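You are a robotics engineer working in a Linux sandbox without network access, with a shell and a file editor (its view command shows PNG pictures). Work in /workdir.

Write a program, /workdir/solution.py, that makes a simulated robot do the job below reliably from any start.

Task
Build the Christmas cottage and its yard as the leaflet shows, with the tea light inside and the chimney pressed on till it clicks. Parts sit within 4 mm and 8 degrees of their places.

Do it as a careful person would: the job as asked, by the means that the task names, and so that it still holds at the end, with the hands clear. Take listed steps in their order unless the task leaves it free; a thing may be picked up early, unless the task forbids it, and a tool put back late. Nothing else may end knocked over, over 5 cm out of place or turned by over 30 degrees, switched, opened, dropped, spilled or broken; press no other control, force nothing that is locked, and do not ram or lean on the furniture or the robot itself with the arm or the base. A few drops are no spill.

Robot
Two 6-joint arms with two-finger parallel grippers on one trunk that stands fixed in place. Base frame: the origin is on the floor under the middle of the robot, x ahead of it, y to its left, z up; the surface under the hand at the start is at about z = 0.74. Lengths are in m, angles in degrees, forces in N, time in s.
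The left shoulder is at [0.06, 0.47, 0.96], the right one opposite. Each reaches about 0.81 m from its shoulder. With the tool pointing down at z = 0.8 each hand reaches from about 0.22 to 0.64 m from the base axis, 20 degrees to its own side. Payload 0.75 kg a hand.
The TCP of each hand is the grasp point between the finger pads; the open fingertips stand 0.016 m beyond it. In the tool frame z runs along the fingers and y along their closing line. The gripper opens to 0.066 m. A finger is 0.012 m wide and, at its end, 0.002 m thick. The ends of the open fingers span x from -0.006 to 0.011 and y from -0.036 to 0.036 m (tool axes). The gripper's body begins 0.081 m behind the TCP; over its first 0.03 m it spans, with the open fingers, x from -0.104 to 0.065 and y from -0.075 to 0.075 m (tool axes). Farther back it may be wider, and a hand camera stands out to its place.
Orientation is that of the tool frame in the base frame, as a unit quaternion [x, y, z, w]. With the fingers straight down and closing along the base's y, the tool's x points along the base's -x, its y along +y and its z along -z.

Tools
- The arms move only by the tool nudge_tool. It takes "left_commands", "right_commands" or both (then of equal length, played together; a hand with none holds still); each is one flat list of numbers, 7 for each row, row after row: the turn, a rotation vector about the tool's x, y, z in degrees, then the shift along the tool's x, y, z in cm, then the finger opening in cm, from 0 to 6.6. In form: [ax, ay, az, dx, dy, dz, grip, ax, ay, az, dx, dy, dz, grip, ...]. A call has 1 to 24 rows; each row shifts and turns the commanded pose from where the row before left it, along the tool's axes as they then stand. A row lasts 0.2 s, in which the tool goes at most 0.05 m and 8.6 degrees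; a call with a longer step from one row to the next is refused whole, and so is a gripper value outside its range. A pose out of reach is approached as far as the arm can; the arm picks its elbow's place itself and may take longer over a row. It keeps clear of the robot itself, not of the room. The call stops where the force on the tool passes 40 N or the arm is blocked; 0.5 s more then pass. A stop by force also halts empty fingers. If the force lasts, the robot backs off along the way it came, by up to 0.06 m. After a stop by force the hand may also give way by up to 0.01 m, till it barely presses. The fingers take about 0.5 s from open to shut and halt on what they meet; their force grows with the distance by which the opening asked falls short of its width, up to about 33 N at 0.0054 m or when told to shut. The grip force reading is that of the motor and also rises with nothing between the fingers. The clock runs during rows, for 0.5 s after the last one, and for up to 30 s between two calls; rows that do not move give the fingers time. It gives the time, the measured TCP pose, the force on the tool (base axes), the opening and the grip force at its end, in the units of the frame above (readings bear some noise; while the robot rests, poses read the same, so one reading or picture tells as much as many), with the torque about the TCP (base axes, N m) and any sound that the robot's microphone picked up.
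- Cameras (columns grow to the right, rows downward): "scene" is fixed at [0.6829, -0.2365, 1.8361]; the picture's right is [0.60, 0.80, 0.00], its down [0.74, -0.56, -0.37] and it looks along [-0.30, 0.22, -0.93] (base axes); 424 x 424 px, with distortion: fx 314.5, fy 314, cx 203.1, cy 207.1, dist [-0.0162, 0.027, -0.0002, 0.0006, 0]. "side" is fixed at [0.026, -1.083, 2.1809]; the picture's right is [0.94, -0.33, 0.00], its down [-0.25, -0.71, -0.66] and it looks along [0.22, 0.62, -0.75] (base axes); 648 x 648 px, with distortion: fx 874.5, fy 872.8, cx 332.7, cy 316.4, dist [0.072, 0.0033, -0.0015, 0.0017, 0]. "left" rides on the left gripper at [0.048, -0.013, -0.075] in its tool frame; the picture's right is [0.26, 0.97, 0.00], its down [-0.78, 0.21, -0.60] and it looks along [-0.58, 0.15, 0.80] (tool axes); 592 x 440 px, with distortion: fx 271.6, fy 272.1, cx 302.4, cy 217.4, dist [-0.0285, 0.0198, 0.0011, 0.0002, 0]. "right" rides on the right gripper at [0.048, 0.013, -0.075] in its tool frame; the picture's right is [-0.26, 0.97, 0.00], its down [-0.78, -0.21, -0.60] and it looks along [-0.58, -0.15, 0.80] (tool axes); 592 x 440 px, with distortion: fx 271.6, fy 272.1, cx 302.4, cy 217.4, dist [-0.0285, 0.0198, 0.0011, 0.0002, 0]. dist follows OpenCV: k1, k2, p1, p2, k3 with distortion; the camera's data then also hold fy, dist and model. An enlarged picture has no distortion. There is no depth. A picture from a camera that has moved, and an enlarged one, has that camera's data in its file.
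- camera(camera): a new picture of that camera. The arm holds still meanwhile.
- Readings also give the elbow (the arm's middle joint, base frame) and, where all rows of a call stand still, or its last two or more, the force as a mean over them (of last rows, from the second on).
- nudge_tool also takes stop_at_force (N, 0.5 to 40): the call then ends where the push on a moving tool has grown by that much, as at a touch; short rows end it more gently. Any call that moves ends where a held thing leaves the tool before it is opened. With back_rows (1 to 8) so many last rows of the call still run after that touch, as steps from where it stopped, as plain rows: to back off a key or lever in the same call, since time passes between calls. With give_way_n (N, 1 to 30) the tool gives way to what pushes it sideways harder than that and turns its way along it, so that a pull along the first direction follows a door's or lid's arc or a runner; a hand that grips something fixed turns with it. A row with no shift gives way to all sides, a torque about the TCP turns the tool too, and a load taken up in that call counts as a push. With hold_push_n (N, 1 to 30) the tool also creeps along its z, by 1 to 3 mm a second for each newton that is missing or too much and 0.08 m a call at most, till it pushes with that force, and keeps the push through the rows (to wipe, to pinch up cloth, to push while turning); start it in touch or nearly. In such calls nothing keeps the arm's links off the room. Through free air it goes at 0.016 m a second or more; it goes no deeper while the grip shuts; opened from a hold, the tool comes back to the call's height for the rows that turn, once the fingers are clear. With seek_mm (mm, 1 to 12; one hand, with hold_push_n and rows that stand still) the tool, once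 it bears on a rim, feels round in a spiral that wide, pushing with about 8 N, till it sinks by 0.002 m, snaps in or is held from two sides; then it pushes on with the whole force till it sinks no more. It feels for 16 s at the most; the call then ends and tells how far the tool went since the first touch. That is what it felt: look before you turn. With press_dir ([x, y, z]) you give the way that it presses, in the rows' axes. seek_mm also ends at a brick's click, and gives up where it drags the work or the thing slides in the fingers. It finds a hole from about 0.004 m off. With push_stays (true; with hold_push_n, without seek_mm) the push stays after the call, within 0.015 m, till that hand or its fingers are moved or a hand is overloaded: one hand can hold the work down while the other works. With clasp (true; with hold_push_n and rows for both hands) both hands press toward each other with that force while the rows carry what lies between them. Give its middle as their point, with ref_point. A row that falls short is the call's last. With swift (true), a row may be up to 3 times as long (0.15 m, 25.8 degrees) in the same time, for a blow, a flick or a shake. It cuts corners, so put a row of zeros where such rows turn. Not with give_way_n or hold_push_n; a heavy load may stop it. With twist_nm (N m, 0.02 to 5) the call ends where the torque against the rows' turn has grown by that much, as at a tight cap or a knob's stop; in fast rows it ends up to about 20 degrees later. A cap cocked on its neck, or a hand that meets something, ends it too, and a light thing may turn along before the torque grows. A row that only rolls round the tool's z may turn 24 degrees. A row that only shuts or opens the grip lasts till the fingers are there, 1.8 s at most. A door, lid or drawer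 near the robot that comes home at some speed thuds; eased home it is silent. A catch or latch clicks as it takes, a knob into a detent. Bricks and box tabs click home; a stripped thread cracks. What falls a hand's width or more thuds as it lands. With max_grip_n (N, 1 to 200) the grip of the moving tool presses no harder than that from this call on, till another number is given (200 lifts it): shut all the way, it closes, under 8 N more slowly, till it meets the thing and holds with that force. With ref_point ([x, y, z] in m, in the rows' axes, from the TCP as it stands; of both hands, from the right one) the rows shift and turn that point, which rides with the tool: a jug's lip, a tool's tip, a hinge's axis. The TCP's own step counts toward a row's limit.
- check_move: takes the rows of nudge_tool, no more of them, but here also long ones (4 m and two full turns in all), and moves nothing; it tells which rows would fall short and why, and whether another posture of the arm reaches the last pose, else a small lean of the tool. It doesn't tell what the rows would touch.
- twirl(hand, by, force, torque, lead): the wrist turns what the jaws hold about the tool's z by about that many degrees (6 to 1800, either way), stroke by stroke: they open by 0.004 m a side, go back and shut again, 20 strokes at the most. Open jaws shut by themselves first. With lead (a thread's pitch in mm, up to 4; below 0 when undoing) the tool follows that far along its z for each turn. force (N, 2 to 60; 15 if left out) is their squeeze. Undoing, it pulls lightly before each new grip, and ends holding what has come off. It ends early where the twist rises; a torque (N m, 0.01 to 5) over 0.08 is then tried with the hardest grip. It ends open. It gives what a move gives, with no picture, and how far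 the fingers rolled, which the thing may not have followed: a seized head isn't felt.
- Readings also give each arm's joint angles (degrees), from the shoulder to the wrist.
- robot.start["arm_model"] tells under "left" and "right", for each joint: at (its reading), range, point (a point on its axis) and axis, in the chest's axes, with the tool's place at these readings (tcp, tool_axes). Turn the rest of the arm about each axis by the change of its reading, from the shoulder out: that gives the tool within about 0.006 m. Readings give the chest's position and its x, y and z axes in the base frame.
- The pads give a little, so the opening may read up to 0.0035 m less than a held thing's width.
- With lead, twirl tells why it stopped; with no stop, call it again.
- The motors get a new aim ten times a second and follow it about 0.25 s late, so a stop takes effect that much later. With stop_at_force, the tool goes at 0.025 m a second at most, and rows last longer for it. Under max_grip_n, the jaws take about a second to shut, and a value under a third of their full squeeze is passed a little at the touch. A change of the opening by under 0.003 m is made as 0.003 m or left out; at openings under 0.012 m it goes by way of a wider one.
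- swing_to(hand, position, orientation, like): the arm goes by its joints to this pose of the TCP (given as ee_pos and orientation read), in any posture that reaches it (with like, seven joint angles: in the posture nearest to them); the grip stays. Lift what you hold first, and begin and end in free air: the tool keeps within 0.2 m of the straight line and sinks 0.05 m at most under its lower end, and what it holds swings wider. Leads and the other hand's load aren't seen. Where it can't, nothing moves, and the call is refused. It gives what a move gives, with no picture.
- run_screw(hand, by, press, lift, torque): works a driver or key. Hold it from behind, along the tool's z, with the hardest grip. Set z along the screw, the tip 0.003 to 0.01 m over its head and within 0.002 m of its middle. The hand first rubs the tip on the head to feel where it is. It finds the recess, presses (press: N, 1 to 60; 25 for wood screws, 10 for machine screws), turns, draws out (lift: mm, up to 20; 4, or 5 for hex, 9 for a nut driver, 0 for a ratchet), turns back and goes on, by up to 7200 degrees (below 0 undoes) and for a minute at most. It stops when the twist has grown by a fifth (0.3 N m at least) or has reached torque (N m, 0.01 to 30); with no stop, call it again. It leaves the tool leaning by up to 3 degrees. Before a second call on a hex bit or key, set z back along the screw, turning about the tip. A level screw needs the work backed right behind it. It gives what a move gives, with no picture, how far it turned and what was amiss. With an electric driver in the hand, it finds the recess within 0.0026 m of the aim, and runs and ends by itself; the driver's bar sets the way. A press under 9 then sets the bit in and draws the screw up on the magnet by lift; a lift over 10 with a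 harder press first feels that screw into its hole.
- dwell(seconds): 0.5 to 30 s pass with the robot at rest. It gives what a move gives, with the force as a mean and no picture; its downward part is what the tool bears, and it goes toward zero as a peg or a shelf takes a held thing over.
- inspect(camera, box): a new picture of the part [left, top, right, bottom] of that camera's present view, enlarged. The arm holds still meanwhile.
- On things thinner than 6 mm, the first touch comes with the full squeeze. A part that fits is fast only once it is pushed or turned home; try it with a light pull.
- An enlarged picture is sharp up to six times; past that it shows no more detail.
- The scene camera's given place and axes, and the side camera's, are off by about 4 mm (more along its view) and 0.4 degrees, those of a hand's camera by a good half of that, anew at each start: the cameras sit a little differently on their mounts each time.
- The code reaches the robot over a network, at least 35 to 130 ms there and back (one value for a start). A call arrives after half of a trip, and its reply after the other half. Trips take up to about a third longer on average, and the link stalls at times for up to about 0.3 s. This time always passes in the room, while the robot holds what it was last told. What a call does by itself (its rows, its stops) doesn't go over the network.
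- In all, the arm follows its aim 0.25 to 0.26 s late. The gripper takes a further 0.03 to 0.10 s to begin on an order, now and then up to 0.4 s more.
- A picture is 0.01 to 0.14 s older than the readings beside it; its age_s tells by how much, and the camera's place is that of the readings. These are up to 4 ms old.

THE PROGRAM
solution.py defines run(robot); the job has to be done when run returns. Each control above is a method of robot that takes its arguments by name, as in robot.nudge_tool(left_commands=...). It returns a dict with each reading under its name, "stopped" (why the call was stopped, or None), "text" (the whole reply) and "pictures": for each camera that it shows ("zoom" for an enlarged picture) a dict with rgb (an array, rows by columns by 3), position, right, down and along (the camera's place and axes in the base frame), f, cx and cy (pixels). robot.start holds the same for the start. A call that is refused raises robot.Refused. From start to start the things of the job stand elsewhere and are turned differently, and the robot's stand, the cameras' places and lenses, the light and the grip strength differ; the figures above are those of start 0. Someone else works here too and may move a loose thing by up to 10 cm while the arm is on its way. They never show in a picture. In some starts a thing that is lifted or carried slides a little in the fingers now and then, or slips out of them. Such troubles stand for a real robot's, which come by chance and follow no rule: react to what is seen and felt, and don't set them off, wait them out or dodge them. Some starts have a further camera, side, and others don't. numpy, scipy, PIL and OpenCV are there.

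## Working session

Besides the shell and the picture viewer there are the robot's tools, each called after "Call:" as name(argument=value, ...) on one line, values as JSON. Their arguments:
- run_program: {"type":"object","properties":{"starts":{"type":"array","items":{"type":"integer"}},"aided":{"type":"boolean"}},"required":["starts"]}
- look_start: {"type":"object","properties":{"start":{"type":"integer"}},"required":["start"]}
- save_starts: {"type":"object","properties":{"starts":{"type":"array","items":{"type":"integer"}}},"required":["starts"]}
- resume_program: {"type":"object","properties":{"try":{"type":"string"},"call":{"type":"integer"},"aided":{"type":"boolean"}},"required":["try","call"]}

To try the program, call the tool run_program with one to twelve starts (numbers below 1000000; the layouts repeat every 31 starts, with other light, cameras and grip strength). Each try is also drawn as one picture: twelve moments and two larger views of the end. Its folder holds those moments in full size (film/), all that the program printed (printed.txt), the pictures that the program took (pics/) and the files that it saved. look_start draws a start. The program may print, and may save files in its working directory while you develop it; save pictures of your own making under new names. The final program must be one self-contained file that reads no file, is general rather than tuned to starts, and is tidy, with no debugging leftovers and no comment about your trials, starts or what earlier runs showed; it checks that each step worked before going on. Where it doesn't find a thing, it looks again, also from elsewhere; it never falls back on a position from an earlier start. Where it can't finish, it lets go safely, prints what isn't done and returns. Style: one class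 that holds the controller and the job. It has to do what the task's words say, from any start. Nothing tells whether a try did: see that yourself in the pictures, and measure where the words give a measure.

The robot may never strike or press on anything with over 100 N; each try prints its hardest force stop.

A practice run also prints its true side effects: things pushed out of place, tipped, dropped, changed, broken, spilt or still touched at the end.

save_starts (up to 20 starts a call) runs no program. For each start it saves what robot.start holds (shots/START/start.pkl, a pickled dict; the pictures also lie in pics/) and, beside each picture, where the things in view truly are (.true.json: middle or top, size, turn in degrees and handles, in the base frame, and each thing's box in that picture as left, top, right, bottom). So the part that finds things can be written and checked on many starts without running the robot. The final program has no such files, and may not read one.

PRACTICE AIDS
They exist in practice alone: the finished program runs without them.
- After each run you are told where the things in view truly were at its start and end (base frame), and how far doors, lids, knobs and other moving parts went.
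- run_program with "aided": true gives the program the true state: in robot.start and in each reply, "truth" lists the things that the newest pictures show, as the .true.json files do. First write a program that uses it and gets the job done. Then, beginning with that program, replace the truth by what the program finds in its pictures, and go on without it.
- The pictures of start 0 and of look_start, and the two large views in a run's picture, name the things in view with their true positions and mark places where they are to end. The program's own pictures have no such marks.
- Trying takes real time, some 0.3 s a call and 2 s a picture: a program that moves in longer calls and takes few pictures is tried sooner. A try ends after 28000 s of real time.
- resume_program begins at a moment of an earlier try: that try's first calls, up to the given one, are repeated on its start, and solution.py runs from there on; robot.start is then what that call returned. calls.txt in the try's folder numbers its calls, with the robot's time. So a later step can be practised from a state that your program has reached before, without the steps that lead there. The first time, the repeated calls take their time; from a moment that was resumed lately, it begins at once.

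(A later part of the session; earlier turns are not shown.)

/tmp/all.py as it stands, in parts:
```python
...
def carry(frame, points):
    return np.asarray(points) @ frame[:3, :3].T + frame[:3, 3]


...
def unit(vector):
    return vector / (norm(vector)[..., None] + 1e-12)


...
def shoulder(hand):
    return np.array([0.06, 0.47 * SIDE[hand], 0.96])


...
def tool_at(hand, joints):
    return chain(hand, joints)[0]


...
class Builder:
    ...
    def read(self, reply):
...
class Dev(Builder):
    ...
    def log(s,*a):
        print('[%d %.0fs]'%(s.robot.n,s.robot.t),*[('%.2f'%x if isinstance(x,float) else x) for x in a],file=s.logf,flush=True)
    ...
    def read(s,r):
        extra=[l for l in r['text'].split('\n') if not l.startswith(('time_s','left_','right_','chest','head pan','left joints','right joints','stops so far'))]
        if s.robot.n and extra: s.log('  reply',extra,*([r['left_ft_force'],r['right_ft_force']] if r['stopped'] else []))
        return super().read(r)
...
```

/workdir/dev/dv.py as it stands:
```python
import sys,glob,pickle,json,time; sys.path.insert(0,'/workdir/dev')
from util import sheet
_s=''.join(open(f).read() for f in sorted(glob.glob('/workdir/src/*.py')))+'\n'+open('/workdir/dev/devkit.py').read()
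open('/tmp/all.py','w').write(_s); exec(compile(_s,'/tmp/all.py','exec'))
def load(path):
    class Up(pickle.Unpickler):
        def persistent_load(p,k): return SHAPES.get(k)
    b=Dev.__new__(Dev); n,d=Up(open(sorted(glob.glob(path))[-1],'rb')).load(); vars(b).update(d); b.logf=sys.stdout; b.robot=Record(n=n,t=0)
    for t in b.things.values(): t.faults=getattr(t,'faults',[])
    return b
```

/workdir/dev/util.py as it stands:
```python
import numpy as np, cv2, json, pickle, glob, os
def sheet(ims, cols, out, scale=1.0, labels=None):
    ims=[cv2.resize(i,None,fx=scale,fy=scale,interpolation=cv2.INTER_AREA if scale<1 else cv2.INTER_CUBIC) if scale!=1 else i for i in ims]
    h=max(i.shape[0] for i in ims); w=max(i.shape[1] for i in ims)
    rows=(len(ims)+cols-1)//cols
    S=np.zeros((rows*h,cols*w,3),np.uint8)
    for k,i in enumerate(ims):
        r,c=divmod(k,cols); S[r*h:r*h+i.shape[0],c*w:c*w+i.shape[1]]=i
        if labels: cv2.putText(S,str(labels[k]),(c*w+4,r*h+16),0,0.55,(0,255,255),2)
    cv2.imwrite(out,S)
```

```bash
cd /workdir && dev/lr 30 20 548 640 130 | grep -vE "hover|press \[|lower " | head -42; dev/show v/a.png 2 330 runs/030_start21/see/16[34].jpg
```

```text
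[548 901s]   see#156 r sur 1.2 base:122/124(0.1) boar:94/94(0.1) rack:36/36(0.1) roof:463/504(0.7) 
[548 901s]   see#157 l sur 3.5 base:90/90(0.1) boar:30/30(0.4) ~snow:12/27(0.4) roof:503/519(0.7) chim:7/13(0.7) 
[548 901s] RESULT roof [ 0.74  0.17 -0.16  0.1   0.43  0.25]
[548 901s] ===== chimney 1107s real
[548 901s] PLAN chimney 0.5s start right 59/r0 0.93 end right 59/r0 0.49  = 3.1
[553 919s]   see#158 r sur 1.5 boar:196/197(0.8) chim:154/156(1.0) !snowman:0.35
[557 924s] closed chimney 19.50 21.00 [-0.38  0.   -0.17 -0.   -0.19  0.  ]
[559 927s] PLAN chimney 0.0s start right 59/r0 0.00 end right 59/r0 0.49  = 2.1
[567 961s]   see#159 l sur 1.6 base:62/62(0.8) boar:40/43(0.5) snow:7/15(0.5) chim:18/18(0.8) 
[567 961s]   see#160 r sur 0.9 boar:26/26(0.3) chim:50/51(0.6) 
[572 963s]   see#161 l sur 2.0 base:79/79(0.2) boar:59/62(0.2) snow:7/16(0.2) chim:67/67(1.2) 
[572 963s]   see#162 r sur 1.3 chim:105/110(0.2) 
[575 969s] touch [-0.26 -0.57 10.86  0.21 -0.2   0.14]
[579 971s]   see#163 l sur 0.8 base:60/60(0.1) boar:40/43(0.1) snow:7/16(0.1) chim:16/16(0.3) 
[579 971s]   see#164 r sur 1.8 chim:50/51(0.1) 
[579 971s] lowered [ 0.43  0.2   1.33 -0.06 -0.98  0.03]
[585 975s]   see#165 l sur 1.5 base:95/95(0.1) boar:59/62(0.2) snow:8/17(0.2) chim:118/118(1.1) 
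[585 975s]   see#166 r sur 1.9 chim:135/135(0.9) 
[585 975s] RESULT chimney [-0.01  0.14  1.29 -0.65 -0.18  0.04]
[590 994s]   see#167 l sur 2.5 base:348/349(0.5) boar:86/86(1.0) rack:22/22(0.5) chim:82/87(0.4) 
[593 1000s]   reply ['heard: snap']
[594 1001s] home 5 [-1.01  0.97 -6.37] [6.6, -8.2, 15.7]
[598 1005s]   doubt
[598 1005s]   see#168 l sur 1.5 base:338/353(0.3) boar:82/82(0.3) rack:22/22(0.2) !chimney:0.20
[598 1005s]   seek#169 chimney 0.29>0.93 -> [-1.12 -3.71  0.23  1.28  1.94 -0.02]
[598 1005s]   see#170 l sur 0.1 chim:80/80(0.2) 
[598 1005s] HOME [-0.96 -3.84  1.44  0.5   1.73 -0.  ]
[598 1005s] PLAN chimney 0.1s start left 20/r0 0.05 end left 20/r0 0.06  = 0.1
[602 1015s]   see#171 l sur 1.9 base:30/42(0.1) boar:60/60(0.5) rack:42/42(0.4) chim:126/126(1.2) 
[608 1023s] closed chimney 19.50 21.00 [-1.54  0.   -0.49 -0.   -0.34  0.  ]
[610 1026s] PLAN chimney 0.0s start left 19/r0 0.00 end left 19/r0 0.06  = 0.1
[615 1036s]   doubt
[615 1036s]   see#172 r sur 0.7 base:48/63(0.6) rack:41/58(0.7) chim:12/12(0.8) !roof:0.16
[615 1036s]   doubt
[615 1036s]   see#173 l sur 0.4 boar:45/50(0.1) rack:50/53(0.1) chim:44/45(0.4) !base:0.17 !roof:0.13
[615 1036s]   seek#174 base 0.61>0.63
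[620 1040s]   doubt
[620 1040s]   see#175 r sur 1.1 base:44/65(0.1) rack:107/134(0.4) chim:58/62(0.7) !roof:0.16
[620 1040s]   doubt
[620 1040s]   see#176 l sur 1.0 ~base:23/47(0.5) boar:84/87(0.3) rack:94/94(0.4) chim:105/107(0.3) !roof:0.17
[623 1047s] touch [0.21 0.95 9.9  0.12 0.02 0.23]
[627 1049s]   see#177 r sur 2.1 base:48/48(0.2) rack:51/52(0.2) chim:17/17(0.4) 
```

View /workdir/v/a.png

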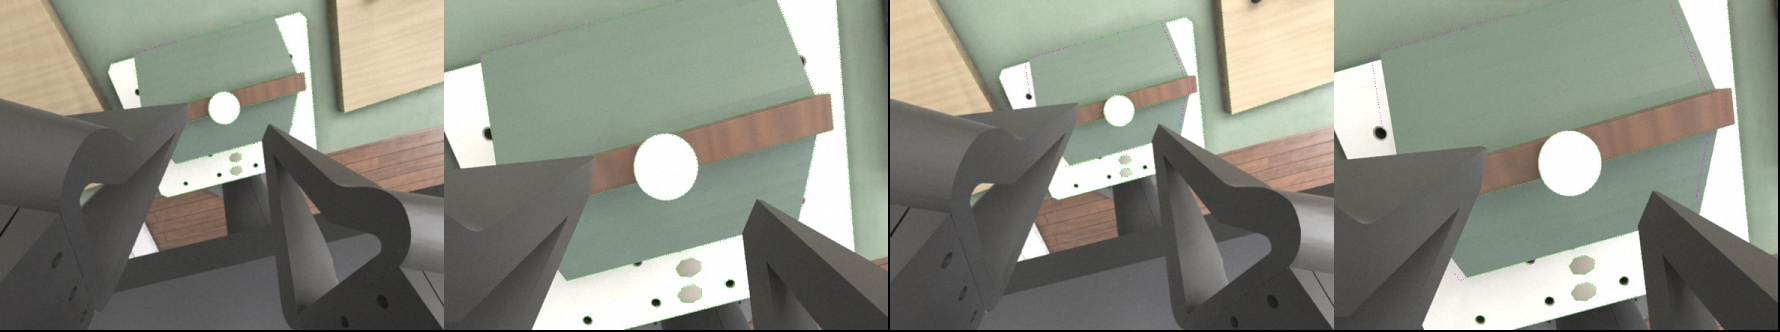

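```bash
cd /workdir && export OMP_NUM_THREADS=1 OPENBLAS_NUM_THREADS=1 && cat > dev/t44.py <<'EOF'
# the presses on the chimney: radial, tangential, vertical drift of tip (reading) and of aim
from dv import *
import re
for d in sorted(sum([glob.glob('runs/%03d_start*'%int(r)) for r in sys.argv[1:]],[])):
    L=open(d+'/log.txt').read(); H=re.findall(r'\[(\d+) \d+s\] home (\d+) .*\] (\[.*\])',L)
    if not H: continue
    b=load(d+'/cp_end*'); n0=int(H[0][0]); H=[h for h in H if int(h[0])<n0+8]; M=[m for m in b.moves if n0-2<=m[-1]<=int(H[-1][0])+1]
    hand=M[0][0]; tip=lambda q:carry(tool_at(hand,q),0.017*Z); p0=tip(M[0][4]); r=unit((p0-shoulder(hand))*[1,1,0]); A=np.array([r,np.cross(Z,r),Z])
    sn=[int(x) for x in re.findall(r'\[(\d+) \d+s\]   reply.*snap',L)]
    print(d[5:],hand[0],'z.r %.2f'%(tool_at(hand,M[0][4])[:3,2]@r),' '.join('%s%s'%(','.join('%.1f'%x for x in A@(tip(m[4])-p0)*1e3),'*'*(m[-1] in sn)) for m in M[1:]),re.findall(r'HOME (\[.{19})',L)[:1])
EOF
python dev/t44.py 28 29 30 | cut -c1-200
```

```text
028_start14 l z.r 0.01 0.0,0.9,-4.5 -1.2,1.6,-4.9 -3.1,2.6,-6.1* -2.6,0.9,-3.8 ['[ 0.09  0.01  1.13  ']
028_start15 l z.r -0.01 0.6,0.1,-4.9 -0.8,-0.3,-4.9 -1.2,0.4,-5.7* -1.9,0.7,-5.9 ['[ 0.14 -0.29  1.03  ']
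028_start32 l z.r -0.03 -0.5,0.1,-7.9 -0.7,1.2,-8.3 -2.1,1.8,-8.3 -2.1,2.3,-8.4 -3.1,3.5,-9.4* -3.2,0.5,-8.7 ['[-0.09  2.75  1.07  ']
028_start33 l z.r 0.19 -1.2,0.1,-7.7 -2.2,1.8,-8.6 -3.0,3.5,-9.1 -4.6,5.1,-9.8* -2.3,1.2,-8.8 ['[ 0.06  0.2   1.02  ']
028_start35 l z.r -0.00 1.0,0.1,-5.0 0.7,-0.2,-5.2 0.7,-0.2,-5.3 -0.0,-0.3,-6.8* -0.0,0.1,-6.6 ['[-0.2   0.18  0.51  ']
028_start36 l z.r 0.20 0.1,-0.5,-5.5 -0.9,-2.4,-6.4 -2.0,-3.3,-6.8 -4.3,-6.2,-6.7 -5.2,-7.1,-6.9 -5.2,-7.3,-5.7 -2.5,0.8,-5.3 ['[-0.1   0.06  2.08 -']
028_start37 l z.r -0.04 -0.9,-0.1,-8.9 -0.4,-0.2,-9.3 -0.9,-1.2,-9.1 -1.1,-1.1,-10.0* -0.7,-0.4,-9.9 ['[ 0.04 -0.12  1.    ']
028_start39 l z.r 0.03 0.0,-0.4,-8.2 -0.2,-0.7,-8.5 -0.7,-1.0,-9.3* -0.7,-1.2,-9.0 ['[-0.11 -0.12  1.19  ']
028_start40 r z.r 0.27 1.9,0.8,-3.4 -0.5,1.3,-3.8 -2.6,3.0,-4.2 -3.8,3.2,-4.4 -5.8,4.1,-4.7 -6.7,5.0,-4.6 -6.8,5.3,-3.5 0.2,4.5,2.9 ['[ 0.09 -0.14  1.57  ']
028_start43 l z.r 0.23 2.2,-0.5,-5.3 0.6,0.9,-6.3* 0.6,0.5,-6.3 ['[ 0.3  -0.03  1.27  ']
028_start7 l z.r 0.21 1.1,-1.4,-4.3* -0.9,-0.5,-4.6 -1.5,-0.4,-4.3 ['[-0.19  0.37  0.98 -']
029_start31 l z.r -0.02 -1.0,0.1,-5.6 -1.3,-0.2,-5.6 -1.6,-0.3,-5.8 -1.8,-0.2,-5.7 -2.1,-0.3,-6.7* -2.3,-0.0,-6.5 ['[-0.19  0.11  1.09  ']
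029_start34 r z.r 0.29 0.3,-0.2,-9.3 -0.6,-0.1,-10.7* -0.6,0.4,-10.4 ['[ 0.19 -0.21  0.67 -']
029_start41 l z.r 0.06 -0.5,0.6,-7.5 -1.0,0.5,-8.0 -1.1,0.3,-9.3* -1.1,0.3,-9.3 ['[-0.62  5.41  0.55 -']
029_start42 l z.r -0.00 0.0,-0.4,-5.2 0.0,-0.1,-6.5* -0.4,-0.0,-6.5 ['[0.09 0.15 1.13 0.61']
029_start44 l z.r 0.12 0.4,-0.1,-6.5 -0.4,1.2,-7.4 -0.9,1.8,-7.5 -2.3,2.3,-8.2* -0.6,0.1,-7.8 ['[ 0.07  0.04  0.97 -']
030_start17 l z.r 0.10 1.5,0.6,-2.8 0.8,2.6,-3.3 0.2,2.3,-4.1* -0.0,-0.6,-3.5 ['[ 2.26 -0.01  1.13  ']
030_start18 l z.r 0.23 1.1,-1.3,-2.8 -0.9,-2.4,-3.5 -2.1,-4.5,-3.8* -1.7,-1.0,-2.9 ['[-0.38  0.02  1.1  -']
030_start19 l z.r 0.17 -0.8,-0.5,-2.5 -1.7,0.9,-3.3 -3.6,2.3,-3.5 -3.7,2.6,-3.5 -2.2,1.6,-3.9 -2.0,1.2,-3.8 -2.3,1.1,-3.9 -0.9,-1.2,-2.6 ['[-0.03 -0.26  1.74 -']
030_start20 l z.r 0.25 1.7,-1.7,-9.6* -3.0,0.7,-9.9 -2.4,1.7,-9.3 ['[-0.96 -3.84  1.44  ']
030_start21 l z.r 0.24 1.3,0.8,-6.2 -0.1,0.2,-6.7 -1.4,0.3,-6.8 -3.8,2.0,-7.8* -1.4,1.8,-7.0 ['[-0.11 -3.15  1.05  ']
030_start22 l z.r 0.24 1.9,-0.3,-6.0 0.8,1.3,-7.5 -2.3,2.6,-7.6 -3.8,4.3,-8.4* -0.1,1.1,-7.4 ['[0.14 0.16 1.01 0.43']
030_start23 l z.r 0.22 1.2,-0.5,-1.5 1.1,-0.6,-2.8* 1.0,-0.2,-2.7 ['[-0.2  -0.25  1.01 -']
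```

```bash
cd /workdir && ls && wc -l src/*.py && cat src/d_control.py
```

```text
bak
dev
pics
runs
shots
solution.py
src
src_old
start0
v
   143 src/a_geom.py
   246 src/b_shapes.py
   331 src/c_vision.py
   441 src/d_control.py
   285 src/e_plan.py
   269 src/f_find.py
   246 src/g_handle.py
   257 src/h_job.py
  2218 total
# ---------------------------------------------------------------- the controller and the job

SAG = np.array([[0, 1.45, 0.45, 0, 0.1, 0], [0, 2, 1, 0, 0, 0]]) * DEG                  # at half a metre's reach, and per metre
PLAY = np.array([[0.16, 1.25, 0.4, 0.04, 0.15, 0.12], [0, 1.5, 0.3, 0, 0, 0]]) * DEG  # half the dead band, likewise
BREAKAWAY = np.array([0.15, 0.1, 0.3, 0.3, 0.4, 0.3]) * DEG                           # the step that takes up all the play
SCATTER = np.array([0.05, 0.17, 0.3, 0.1, 0.18, 0.1]) * DEG                           # of the lag, from move to move
STIFFNESS = np.array([43, 265, 227, 10, 37, 10])                                      # N m per radian
OFFSETS, STAND, LOCAL, MOUNT = (slice(start, start + 6) for start in range(0, 24, 6))
LOCAL_SPREAD = spread_of(1.0, 0.22)
ARM_SPREAD = linalg.block_diag(np.diag((np.array([1, 1.5, 1.5, 1.5, 2.5, 2.5]) * DEG) ** 2),
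                               spread_of(4, 0.4), LOCAL_SPREAD, spread_of(2.5, 0.25))
SEATED = spread_of((0.6, 0.6, 0.3), (0.7, 0.7, 1.5))
ROUGHLY = spread_of((12, 12, 0.4), (0.05, 0.05, 4))
WIDE = 0.066
TABLE_TOP = 0.74
FINEST = 0.28 * MM                                            # the size of a pixel past which enlarging is of no use
PADS = np.array([3, 0, 8]) * MM                               # the middle of the pads, in the tool frame
TABLE_GRID = np.stack(np.meshgrid(np.arange(0.1, 1.0, 0.005), np.arange(-0.9, 0.9, 0.005), [TABLE_TOP]), -1)[:, :, 0]
OUTLOOKS = [(0.45, 0.28, 0.42, 55, 12), (0.38, 0.16, 0.32, 70, 40), (0.57, 0.2, 0.34, 58, 30),  # x, y, distance, angles
            (0.38, 0.45, 0.33, 70, 0), (0.62, 0.42, 0.35, 58, 0)]
BENCH = fixture(box("hand", (-300, 165), (-620, 620), (790, 836), False))             # on which the arms stand
NOWHERE = flat(0, 0, -5000)
HANDOVER_COST, STOPOVER_COST = 5, 5
FLAT_FOOTED = ("tea light", "chimney", "roof")
PANELS = ("gable", "window wall", "door wall")
TRIES = 5
ATTITUDES = Rotation.from_quat(np.random.default_rng(0).normal(size=(3000, 4))).as_matrix()


def grip_pose(point, depth, spin, tilt):
    """The tool's pose with a point that far from its fingertips. A positive tilt lowers the hand's camera."""
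    rotation = turn(Z * spin * DEG) @ turn(-Y * tilt * DEG) @ DOWN
    return pose(rotation, point - rotation @ [PADS[0], 0, 0.017 - depth])


def eye_pose(arm, target, distance, elevation, azimuth):
    """The tool's pose from which its camera sees a target past the fingers."""
    sight = turn(Z * azimuth * DEG) @ turn(Y * elevation * DEG) @ X
    rotation = turn(Z * (azimuth - 15 * SIDE[arm.hand]) * DEG) @ turn(Y * (elevation - 68) * DEG) @ DOWN
    return pose(rotation, target - sight * distance - rotation @ arm.lens[:3, 3])


def part(kind, entry, holds, turns, spins=(0, 180), play=8, squeeze=200, ends=()):
    """How a kind of part is handled, from millimetres and degrees.

    entry: how far over its seat it begins to go in; holds: where it may be taken, each as x, z, its width there,
    the distance from the fingertips and a cost; turns: in how many ways round it fits; spins: from which
    sides it can be taken; play: the room that is left to each open finger; ends: holds from its top to its foot,
    for when it lies, each as z, its length there and the distance from the fingertips.
    """
    tilts = [sign * tilt for tilt in (10, 20, 30, 45, 60, 75, 90, 105, 120, 135) for sign in (1, -1)] + [0]
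    ways = [(grip_pose(np.array([x, 0, z]) * MM, depth * MM, spin, tilt), width, cost + ((tilt - 15) / 35) ** 2, rank)
            for rank, (x, z, width, depth, cost) in enumerate(holds) for spin in ((0,) if turns > 4 else spins) for tilt in tilts]
    ways += [(pose(turn(X * side * DEG), Z * z * MM) @ grip_pose(Z * abs(tilt) / 14 * MM, depth * MM, spin, tilt), width, 5, len(holds))
             for z, width, depth in ends for spin in (0, 180)
             for side, tilt in ([(90, 0)] if turns > 4 else product((90, -90), (0, 20, -20, 40, -40)))]
    grips = [Record(pose=tool, width=width * MM, opening=min((width + 2 * play) * MM, WIDE), cost=cost, rank=rank)
             for tool, width, cost, rank in ways if gap(fingers(tool, (width + 4) * MM), [thing(kind, np.eye(4))], MM) > 0]
    return Record(kind=kind, entry=entry * MM, grips=sorted(grips, key=lambda grip: grip.cost), turns=turns, round=turns > 4,
                  squeeze=squeeze)


def altered(record, **changes):
    return Record(**{**vars(record), **changes})


PARTS = {handling.kind: handling for handling in (
    part("post", 15, [(0, 58, 18, 13, 0), (0, 25, 18, 3, 1)], 1, spins=(0, 90, 180, 270)),
    part("gable", 70, [(0, 88, 4, 13, 0), (-20, 68, 4, 9, 1), (20, 68, 4, 9, 1)], 2),
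    part("window wall", 70, [(0, 60, 4, 13, 0), (-30, 62, 4, 9, 1), (30, 62, 4, 9, 1)], 2),
    part("door wall", 70, [(0, 63, 4, 13, 0), (-30, 62, 4, 9, 1), (30, 62, 4, 9, 1)], 2),
    part("roof", 12, [(0, 55, 14, 6, 0), (-35, 55, 14, 6, 1), (35, 55, 14, 6, 1)], 2),
    part("fence", 12, [(0, 23, 6, 13, 0), (-28, 25, 9, 9, 1), (28, 25, 9, 9, 1)], 2, ends=[(18, 32, 2)]),
    part("tea light", 5, [(0, 13.5, 38, 5, 0), (0, 9, 38, 9, 1)], 24, play=7, squeeze=12),
    part("chimney", 12, [(0, 28.5, 21, 7, 0), (0, 13, 17, 5, 1), (0, 6, 17, 5, 1)], 24, ends=[(15.5, 31, 4)]),
    part("green tree", 12, [(0, 20, 41, 7, 0), (0, 64, 25, 9, 0.5), (0, 88, 15, 8, 2.5), (0, 4, 22, 6, 2)], 24, play=9),
    part("red tree", 12, [(0, 20, 37, 7, 0), (0, 52, 25, 9, 1), (0, 71, 15, 8, 2.5), (0, 4, 22, 6, 2)], 24, play=9),
    part("pink tree", 12, [(0, 20, 33, 7, 0), (0, 40, 25, 9, 2), (0, 58, 14, 6, 3), (0, 4, 22, 6, 2)], 24, play=9),
    part("snowman", 12, [(0, 39, 23, 10, 0), (0, 15, 32, 8, 1), (0, 52, 22, 8, 1)], 24),
    part("lamp", 12, [(0, 76, 19, 11, 0), (0, 7, 15, 5, 1), (0, 38, 5.4, 9, 1)], 24))}
BOARDS = ("base", "board", "rack")
STOCK = {
    "rack": [*[(f"post {index + 1}", "post", (x, -110)) for index, x in enumerate((98, 32, -34, -100))],
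             ("gable 1", "gable", (-85, 10)), ("gable 2", "gable", (-85, 85)),
             ("door wall", "door wall", (-65, -50)), ("window wall", "window wall", (65, -50))],
    "board": [("snowman", "snowman", BOARD_HOLES["snowman"]), ("lamp", "lamp", BOARD_HOLES["lamp"]),
              ("fence 1", "fence", (75, -50)), ("fence 2", "fence", (75, -105))],
}
LOOSE = ("roof", "green tree", "pink tree", "red tree", "tea light", "chimney")
LEAFLET = [                                                   # picture by picture: each part, on what it goes, and where
    [(f"post {index + 1}", "base", flat(x, y, 0, 90 * index)) for index, (x, y) in enumerate(SOCKETS)],
    [("tea light", "base", flat(0, 35))],
    [("gable 1", "base", flat(53, 35, 0, 90)), ("gable 2", "base", flat(-53, 35, 0, 90))],
    [("window wall", "base", flat(0, 72))],
    [("door wall", "base", flat(0, -2))],
    [("roof", "base", flat(0, 35, 62))],
    [("chimney", "roof", flat(0, 0, 60.5))],
    [(name, "base", flat(*YARD_HOLES[name])) for name in ("green tree", "pink tree", "red tree")],
    [(name, "base", flat(*YARD_HOLES[name])) for name in ("snowman", "lamp")],
    [("fence 1", "base", flat(-58, -86)), ("fence 2", "base", flat(58, -86))],
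]
STEPS = sum(LEAFLET, [])


def stances(kind):
    """The ways in which a thing may rest: rotations, and for each how deep it sits in a hole."""
    if kind in BOARDS + ("roof",):
        ways = [(yaw, tilt, 0, 0) for yaw in range(0, 360, 10) for tilt in ((0, 12) if kind == "roof" else (0,))]
    else:
        spins, sink = ((0,) if PARTS[kind].round else (0, 90, 180, 270)), -SHAPES[kind].skin[:, 2].min()
        ways = [(yaw, tilt, spin, 0) for yaw in range(0, 360, 20) for tilt in (45, 90, 104, 135) for spin in spins]
        ways += [(yaw, tilt, 0, depth) for yaw in range(0, 360, 360 if PARTS[kind].round else 15)
                 for tilt, depth in ((0, 0), (0, sink), (180, 0))]
    ways = np.array(ways, float)
    return Rotation.from_euler("ZXZ", ways[:, :3], degrees=True).as_matrix(), ways[:, 3]


def ways_round(frame, turns):
    """The poses that a part with that much symmetry can't be told from; a round one's first has its y axis level."""
    start = np.arctan2(frame[2, 1], frame[2, 0]) / DEG if turns > 4 else 0
    return [frame @ flat(0, 0, 0, start + 360 * index / turns) for index in range(turns)]


def difference(kind, first, second):
    """The twist from one pose of a thing to another, apart from what its symmetry hides."""
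    if kind in PARTS and PARTS[kind].round:
        return np.r_[second[:3, 3] - first[:3, 3], turn_of(tip_over(first[:3, 2], second[:3, 2]))]
    return min((twist_between(frame, second) for frame in ways_round(first, PARTS[kind].turns if kind in PARTS else 1)), key=norm)


def backed(tool, distance):
    return shifted(tool, -distance * tool[:3, 2])


def skin_of(item):
    return carry(item.pose, item.shape.skin)


def middle_of(item):
    return carry(item.pose, item.shape.middle)


class Trouble(Exception):
    """A step did not work."""


class Builder:
    """Keeps one joint estimate of the arms' errors and of all things' poses, and builds the kit by it."""

    def __init__(self, robot):
        self.robot, self.spread, self.things, self.fixed, self.arms = robot, np.zeros((0, 0)), {}, [], {}
        self.moment, self.clicked = 0, False
        for hand in SIDE:
            self.arms[hand] = Record(hand=hand, slot=self.allot(ARM_SPREAD), error=np.zeros(24), joints=None, grip=WIDE, load=None)
        self.scene = Record(slot=self.allot(spread_of(6, 0.4)), error=np.zeros(6))
        self.read(robot.start)
        for hand, arm in self.arms.items():
            self.restart(arm)
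            arm.lens = inverse(tool_at(hand, arm.joints)) @ view_of(robot.start["pictures"][hand]).pose

    # ------------------------------------------------------------ the estimate

    def allot(self, spread):
        start = len(self.spread)
        self.spread = linalg.block_diag(self.spread, spread)
        return slice(start, len(self.spread))

    def add(self, name, kind, frame, spread, parent=None):
        item = self.things[name] = thing(kind, frame, name)
        item.slot, item.holder, item.sure, item.done, item.faults = self.allot(spread), None, parent is not None, False, []
        self.put(item, frame, spread, parent)
        return item

    def rebind(self, item, slopes, spread):
        """From now on the item's error is these slopes times the other errors, plus one of its own."""
        rows = slopes @ self.spread
        self.spread[item.slot], self.spread[:, item.slot] = rows, rows.T
        self.spread[item.slot, item.slot] = rows @ slopes.T + spread

    def put(self, item, frame, spread, parent=None):
        """Notes that the item stands there, as far as its parent stands where it is thought to."""
        self.rebind(item, self.slopes(parent, frame[:3, 3]), spread)
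        item.pose, item.parent = frame, parent

    def loosen(self, item, spread):
        """Allows for a move of the item, and with it of all that stands on it."""
        slopes = np.zeros((len(self.spread), 6))
        for other in self.things.values():
            carrier = other
            while carrier and carrier is not item:
                carrier = carrier.parent
            if carrier:
                slopes[other.slot] = lever(other.pose[:3, 3] - item.pose[:3, 3])
        self.spread += slopes @ spread @ slopes.T

    def slopes(self, body, point):
        """How the errors move a thing, an arm's tool or nothing, as a twist at that point."""
        result = np.zeros((6, len(self.spread)))
        if body is None:
            return result
        if hasattr(body, "hand"):
            _, points, axes = chain(body.hand, body.joints + body.error[OFFSETS])
            result[:, body.slot.start:body.slot.start + 18] = np.c_[
                np.c_[np.cross(axes, point - points), axes].T, lever(point - points[0]), lever(point - body.tool[:3, 3])]
            return result
        result = self.slopes(body.holder, point)
        if body.slot:
            result[:, body.slot] = lever(point - body.pose[:3, 3]) @ both(body.holder.tool[:3, :3] if body.holder else np.eye(3))
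        return result

    def camera_slopes(self, shot, point):
        result = self.slopes(shot.arm, point)
        reach = lever(point - shot.views[0].pose[:3, 3])
        if shot.arm:
            result[:, shot.arm.slot.stop - 6:shot.arm.slot.stop] = reach @ both(shot.arm.tool[:3, :3])
        else:
            result[:, self.scene.slot] = reach
        return result

    def correct(self, slopes, expected, change, left):
        """Takes in a measurement: it changed something that had covariance `expected`, and `left` remains."""
        gain = self.spread @ slopes.T @ np.linalg.inv(expected)
        self.spread -= gain @ (expected - left) @ gain.T
        self.spread = (self.spread + self.spread.T) / 2
        change = gain @ change
        for body in [*self.arms.values(), self.scene]:
            body.error = body.error + change[body.slot]
        for item in self.things.values():
            if item.holder:
                item.hold = twisted(item.hold, difference(item.kind, item.hold, twisted(item.hold, change[item.slot])))
            else:
                item.pose = twisted(item.pose, change[item.slot])
        self.refresh()

    def stand(self, arm):
        foot = pose(None, shoulder(arm.hand))
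        return twisted(foot, arm.error[STAND]) @ inverse(foot)

    def true_tool(self, arm, joints):
        return twisted(self.stand(arm) @ tool_at(arm.hand, joints + arm.error[OFFSETS]), arm.error[LOCAL])

    def joints_to(self, arm, tool):
        """What the joints read when the tool truly is there, or None where it can't be."""
        joints = joints_for(arm.hand, inverse(self.stand(arm)) @ twisted(tool, -arm.error[LOCAL]))
        return None if joints is None else joints - arm.error[OFFSETS]

    def refresh(self):
        for arm in self.arms.values():
            arm.tool = self.true_tool(arm, arm.joints)
            if arm.load:
                arm.load.pose = arm.tool @ arm.load.hold

    def note_joints(self, arm, reading):
        """Takes in a pose reading. What was known of the arm's local error fades as it moves on."""
        joints = joints_for(arm.hand, reading)
        if arm.joints is not None:
            keep = np.exp(-norm(joints - arm.joints) / 0.8)
            local = slice(arm.slot.start + LOCAL.start, arm.slot.start + LOCAL.stop)
            arm.error[LOCAL] *= keep
            self.spread[local] *= keep
            self.spread[:, local] *= keep
            self.spread[local, local] += (1 - keep ** 2) * LOCAL_SPREAD
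        arm.joints = joints

    def read(self, reply):
        for hand, arm in self.arms.items():
            self.note_joints(arm, pose(Rotation.from_quat(reply[hand + "_orientation"]).as_matrix(), reply[hand + "_ee_pos"]))
            arm.opening = reply[hand + "_opening"]
        self.moment += 1
        self.clicked |= any(sound in reply["text"] for sound in ("snap", "click"))
        self.refresh()
        return reply

    # ------------------------------------------------------------ looking

    def shoot(self, camera, box=None):
        reply = self.robot.inspect(camera=camera, box=box) if box else self.robot.camera(camera=camera)
        view = view_of(reply["pictures"]["zoom" if box else camera])
        shot = Record(camera=camera, arm=self.arms.get(camera), views=[view], given=view.pose, moment=self.moment)
        if shot.arm:
            self.note_joints(shot.arm, view.pose @ inverse(shot.arm.lens))
            self.refresh()
        return self.aimed(shot)

    def aimed(self, shot):
        """Gives the shot's views the camera's pose and the hands' poses as they are now thought to have been."""
        for view in shot.views:
            if not shot.arm:
                view.pose = twisted(shot.given, self.scene.error)
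            if shot.moment == self.moment:
                view.hands = [piece for arm in self.arms.values() for piece in (
                    fingers(arm.tool, arm.opening) if arm is shot.arm else arm_things(arm.hand, arm.tool, arm.opening))]
                if shot.arm:
                    view.pose = shot.arm.tool @ twisted(shot.arm.lens, shot.arm.error[MOUNT])
        return shot

    def enlarge(self, shot, points):
        """Adds an enlarged picture of those points to the shot."""
        view = shot.views[0]
        pixels = np.clip(project(view, points), 0, view.size - 1)
        finest = FINEST * view.focal[0] / norm(points.mean(0) - view.pose[:3, 3])
        size = view.size * np.clip(((np.ptp(pixels, axis=0) + 24) / view.size).max(), np.clip(finest, 1 / 6, 1), 1)
        corner = np.clip((pixels.min(0) + pixels.max(0) - size) / 2, 0, view.size - size)
        shot.views += self.shoot(shot.camera, [int(edge) for edge in (*corner, *(corner + size))]).views
        return self.aimed(shot)

    def others(self, *spared):
        """The room and all things but these."""
        return [item for item in [*self.things.values(), *self.fixed] if not any(item is other for other in spared)]

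    def fit(self, shot, targets, others=None):
        """Finds the edges of some things in the shot, near where they are expected."""
        others, views = others or self.others(*targets), self.aimed(shot).views
        slopes = np.vstack([self.slopes(item, item.pose[:3, 3]) - self.camera_slopes(shot, item.pose[:3, 3])
                            for item in targets])
        expected = slopes @ self.spread @ slopes.T + np.kron(np.eye(len(targets)), spread_of(0.15, 0.1))
        start = search(views[0], others, targets, expected)
        start = align(views[:1], others, targets, expected, start, (7, 4)).change
        result = align(views, others, targets, expected, start, (5, 2.5) if len(views) > 1 else (2.5,))
        return altered(result, slopes=slopes, expected=expected, share=(result.found + 4) / (result.seen + 4),
                       overall=(result.found.sum() + 15) / (result.seen.sum() + 20))

    def observe(self, shot, targets, others=None):
        """Corrects the estimate by the things that show where expected; gives the share of their edges that is found."""
        result, spread = self.fit(shot, targets, others), self.spread.copy()
        if self.fixed and result.overall < 0.75:
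            self.doubt()
            wider = self.fit(shot, targets, others)
            result, self.spread = (wider, self.spread) if wider.overall > max(result.overall + 0.1, 0.8) else (result, spread)
        shares, whole = {}, result.seen.sum()
        while True:
            shares.update({item.name: share for item, share, seen in zip(targets, result.share, result.seen) if seen >= 12})
            amiss = result.share < 0.48
            if not amiss.any() and result.found.sum() >= max(15, 0.35 * whole):
                self.correct(result.slopes, result.expected, result.change, result.spread)
                self.aimed(shot)
                return shares
            targets = [item for item, bad, seen in zip(targets, amiss, result.seen) if amiss.any() and seen and not bad]
            if not targets:
                return dict.fromkeys(shares, 0)
            result = self.fit(shot, targets, others)

    def observe_all(self, shots, targets=None):
        """Observes some things, or all whose poses are known, in each shot; gives each one's best share."""
        found = [self.observe(shot, targets or [item for item in self.things.values() if item.sure]) for shot in shots]
        return {name: max(shares.get(name, 0) for shares in found) for name in set().union(*found)}

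    def calibrate(self, arm):
        """Finds how the hand's camera sits, from the open fingertips in its picture."""
        shot = self.shoot(arm.hand)
        shot.moment, shot.views[0].hands = None, []
        tips = [thing(kind, arm.tool @ pose(None, side * Y * arm.opening / 2))
                for kind, side in (("fingertip", 1), ("other fingertip", -1))]
        for tip in tips:
            tip.holder, tip.slot = arm, None
        self.observe(shot, tips, [thing("backdrop", arm.tool)])

    # ------------------------------------------------------------ moving

    def send(self, arm, aims, rest=0, **options):
        """Plays one row for each of these joint aims, then some that stand still."""
        rows = []
        for joints in aims:
            step = inverse(arm.command) @ tool_at(arm.hand, joints)
            rows.append(np.round(np.r_[turn_of(step[:3, :3]) / DEG, step[:3, 3] * 100], 2))
            arm.command, arm.aim = arm.command @ pose(turn(rows[-1][:3] * DEG), rows[-1][3:] / 100), joints
        rows = [[*map(float, row), round(arm.grip * 100, 2)] for row in rows + [np.zeros(6)] * rest]
        for start in range(0, len(rows), 24):
            reply = self.read(self.robot.nudge_tool(**{arm.hand + "_commands": sum(rows[start:start + 24], [])}, **options))
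            if reply["stopped"]:
                self.restart(arm)
                break
        for other in self.arms.values():
            if other.load and other.opening < 1 * MM:
                item = self.unload(other, spread_of(20, 20))
                item.faults.append(item.grip.rank)
                item.sure, item.pose = False, pose(item.pose[:3, :3], [*item.pose[:2, 3], TABLE_TOP])
                raise Trouble(f"the {item.name} slipped out of the fingers")
        return reply

    def unload(self, arm, spread, parent=None):
        item = arm.load
        item.holder = arm.load = None
        self.put(item, item.pose, spread, parent)
        return item

    def restart(self, arm):
        """At the start and after a stop, the robot's command is about where the tool is."""
        arm.aim, arm.command = arm.joints, tool_at(arm.hand, arm.joints)
        arm.bias, arm.doubt, arm.synced = np.zeros(6), np.full(6, DEG ** 2), False

    def swing(self, arm, goal):
        """Takes the arm through free air to a pose, after which the robot's command is exactly known."""
        joints = joints_for(arm.hand, goal)
        self.read(self.robot.swing_to(hand=arm.hand, position=goal[:3, 3].tolist(), like=np.insert(joints / DEG, 2, 0).tolist(),
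                                      orientation=Rotation.from_matrix(goal[:3, :3]).as_quat().tolist()))
        arm.aim, arm.command, arm.bias, arm.synced = joints, goal, np.zeros(6), True

    def follow(self, arm, path, pace=0.035, rest=1, free=True, **options):
        """Takes the joints' readings along a path, making up for their sag and play; in free air it learns the rest."""
        aims, aim, last, first = [], arm.aim, arm.joints, arm.joints
        for joints in path:
            reach = [1, norm((chain(arm.hand, joints)[1][4] - shoulder(arm.hand))[:2]) - 0.5]
            way = np.clip((joints - last) / BREAKAWAY, -1, 1)
            goal = joints - arm.bias - reach @ SAG + way * (reach @ PLAY)
            step = twist_between(tool_at(arm.hand, aim), tool_at(arm.hand, goal))
            count = int(max(norm(step[:3]) / pace, norm(step[3:]) / (7 * DEG), norm(goal - aim) / (12 * DEG))) + 1
            aims += [aim + (goal - aim) * (index + 1) / count for index in range(count)]
            aim, last = goal, joints
        reply = self.send(arm, aims, rest, **options)
        if free and not reply["stopped"]:
            arm.doubt += (0.2 * SCATTER) ** 2 + 4 * SCATTER ** 2 * min(norm(last - first), 1)
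            gain = arm.doubt / (arm.doubt + SCATTER ** 2 + ((1 - np.abs(way)) * (reach @ PLAY)) ** 2)
            arm.bias, arm.doubt = arm.bias + gain * (arm.joints - last), arm.doubt * (1 - gain)
        return reply

    def line(self, arm, start, goal, pace=0.03):
        """The joints' readings along a straight line of the tool."""
        step = twist_between(start, goal)
        count = int(max(norm(step[:3]) / pace, norm(step[3:]) / (6.5 * DEG))) + 1
        path = [self.joints_to(arm, between(start, goal, (index + 1) / count)) for index in range(count)]
        if any(joints is None for joints in path):
            raise Trouble("a place is out of reach")
        return path

    def move(self, arm, goal, pace=0.03, **options):
        return self.follow(arm, self.line(arm, arm.tool, goal, pace), pace * 1.15, **options)

    def press(self, arm, start, force, shift):
        """Bears down with about that force more than at the aim `start` with a shift, and with none sideways."""
        tool, points, axes = chain(arm.hand, arm.joints)
        start = start + np.linalg.solve(np.c_[np.cross(axes, tool[:3, 3] - points), axes].T, np.r_[shift, 0 * Z])
        goal = start - force * np.cross(axes, carry(tool, PADS) - points)[:, 2] / STIFFNESS
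        count = int(norm(twist_between(arm.command, tool_at(arm.hand, goal))[:3]) / 0.005) + 1
        return self.send(arm, [arm.aim + (goal - arm.aim) * (index + 1) / count for index in range(count)], 1)

    def set_grip(self, arm, opening, **options):
        arm.grip = float(np.clip(opening, 0, WIDE))
        return self.send(arm, [], 3, **options)
```

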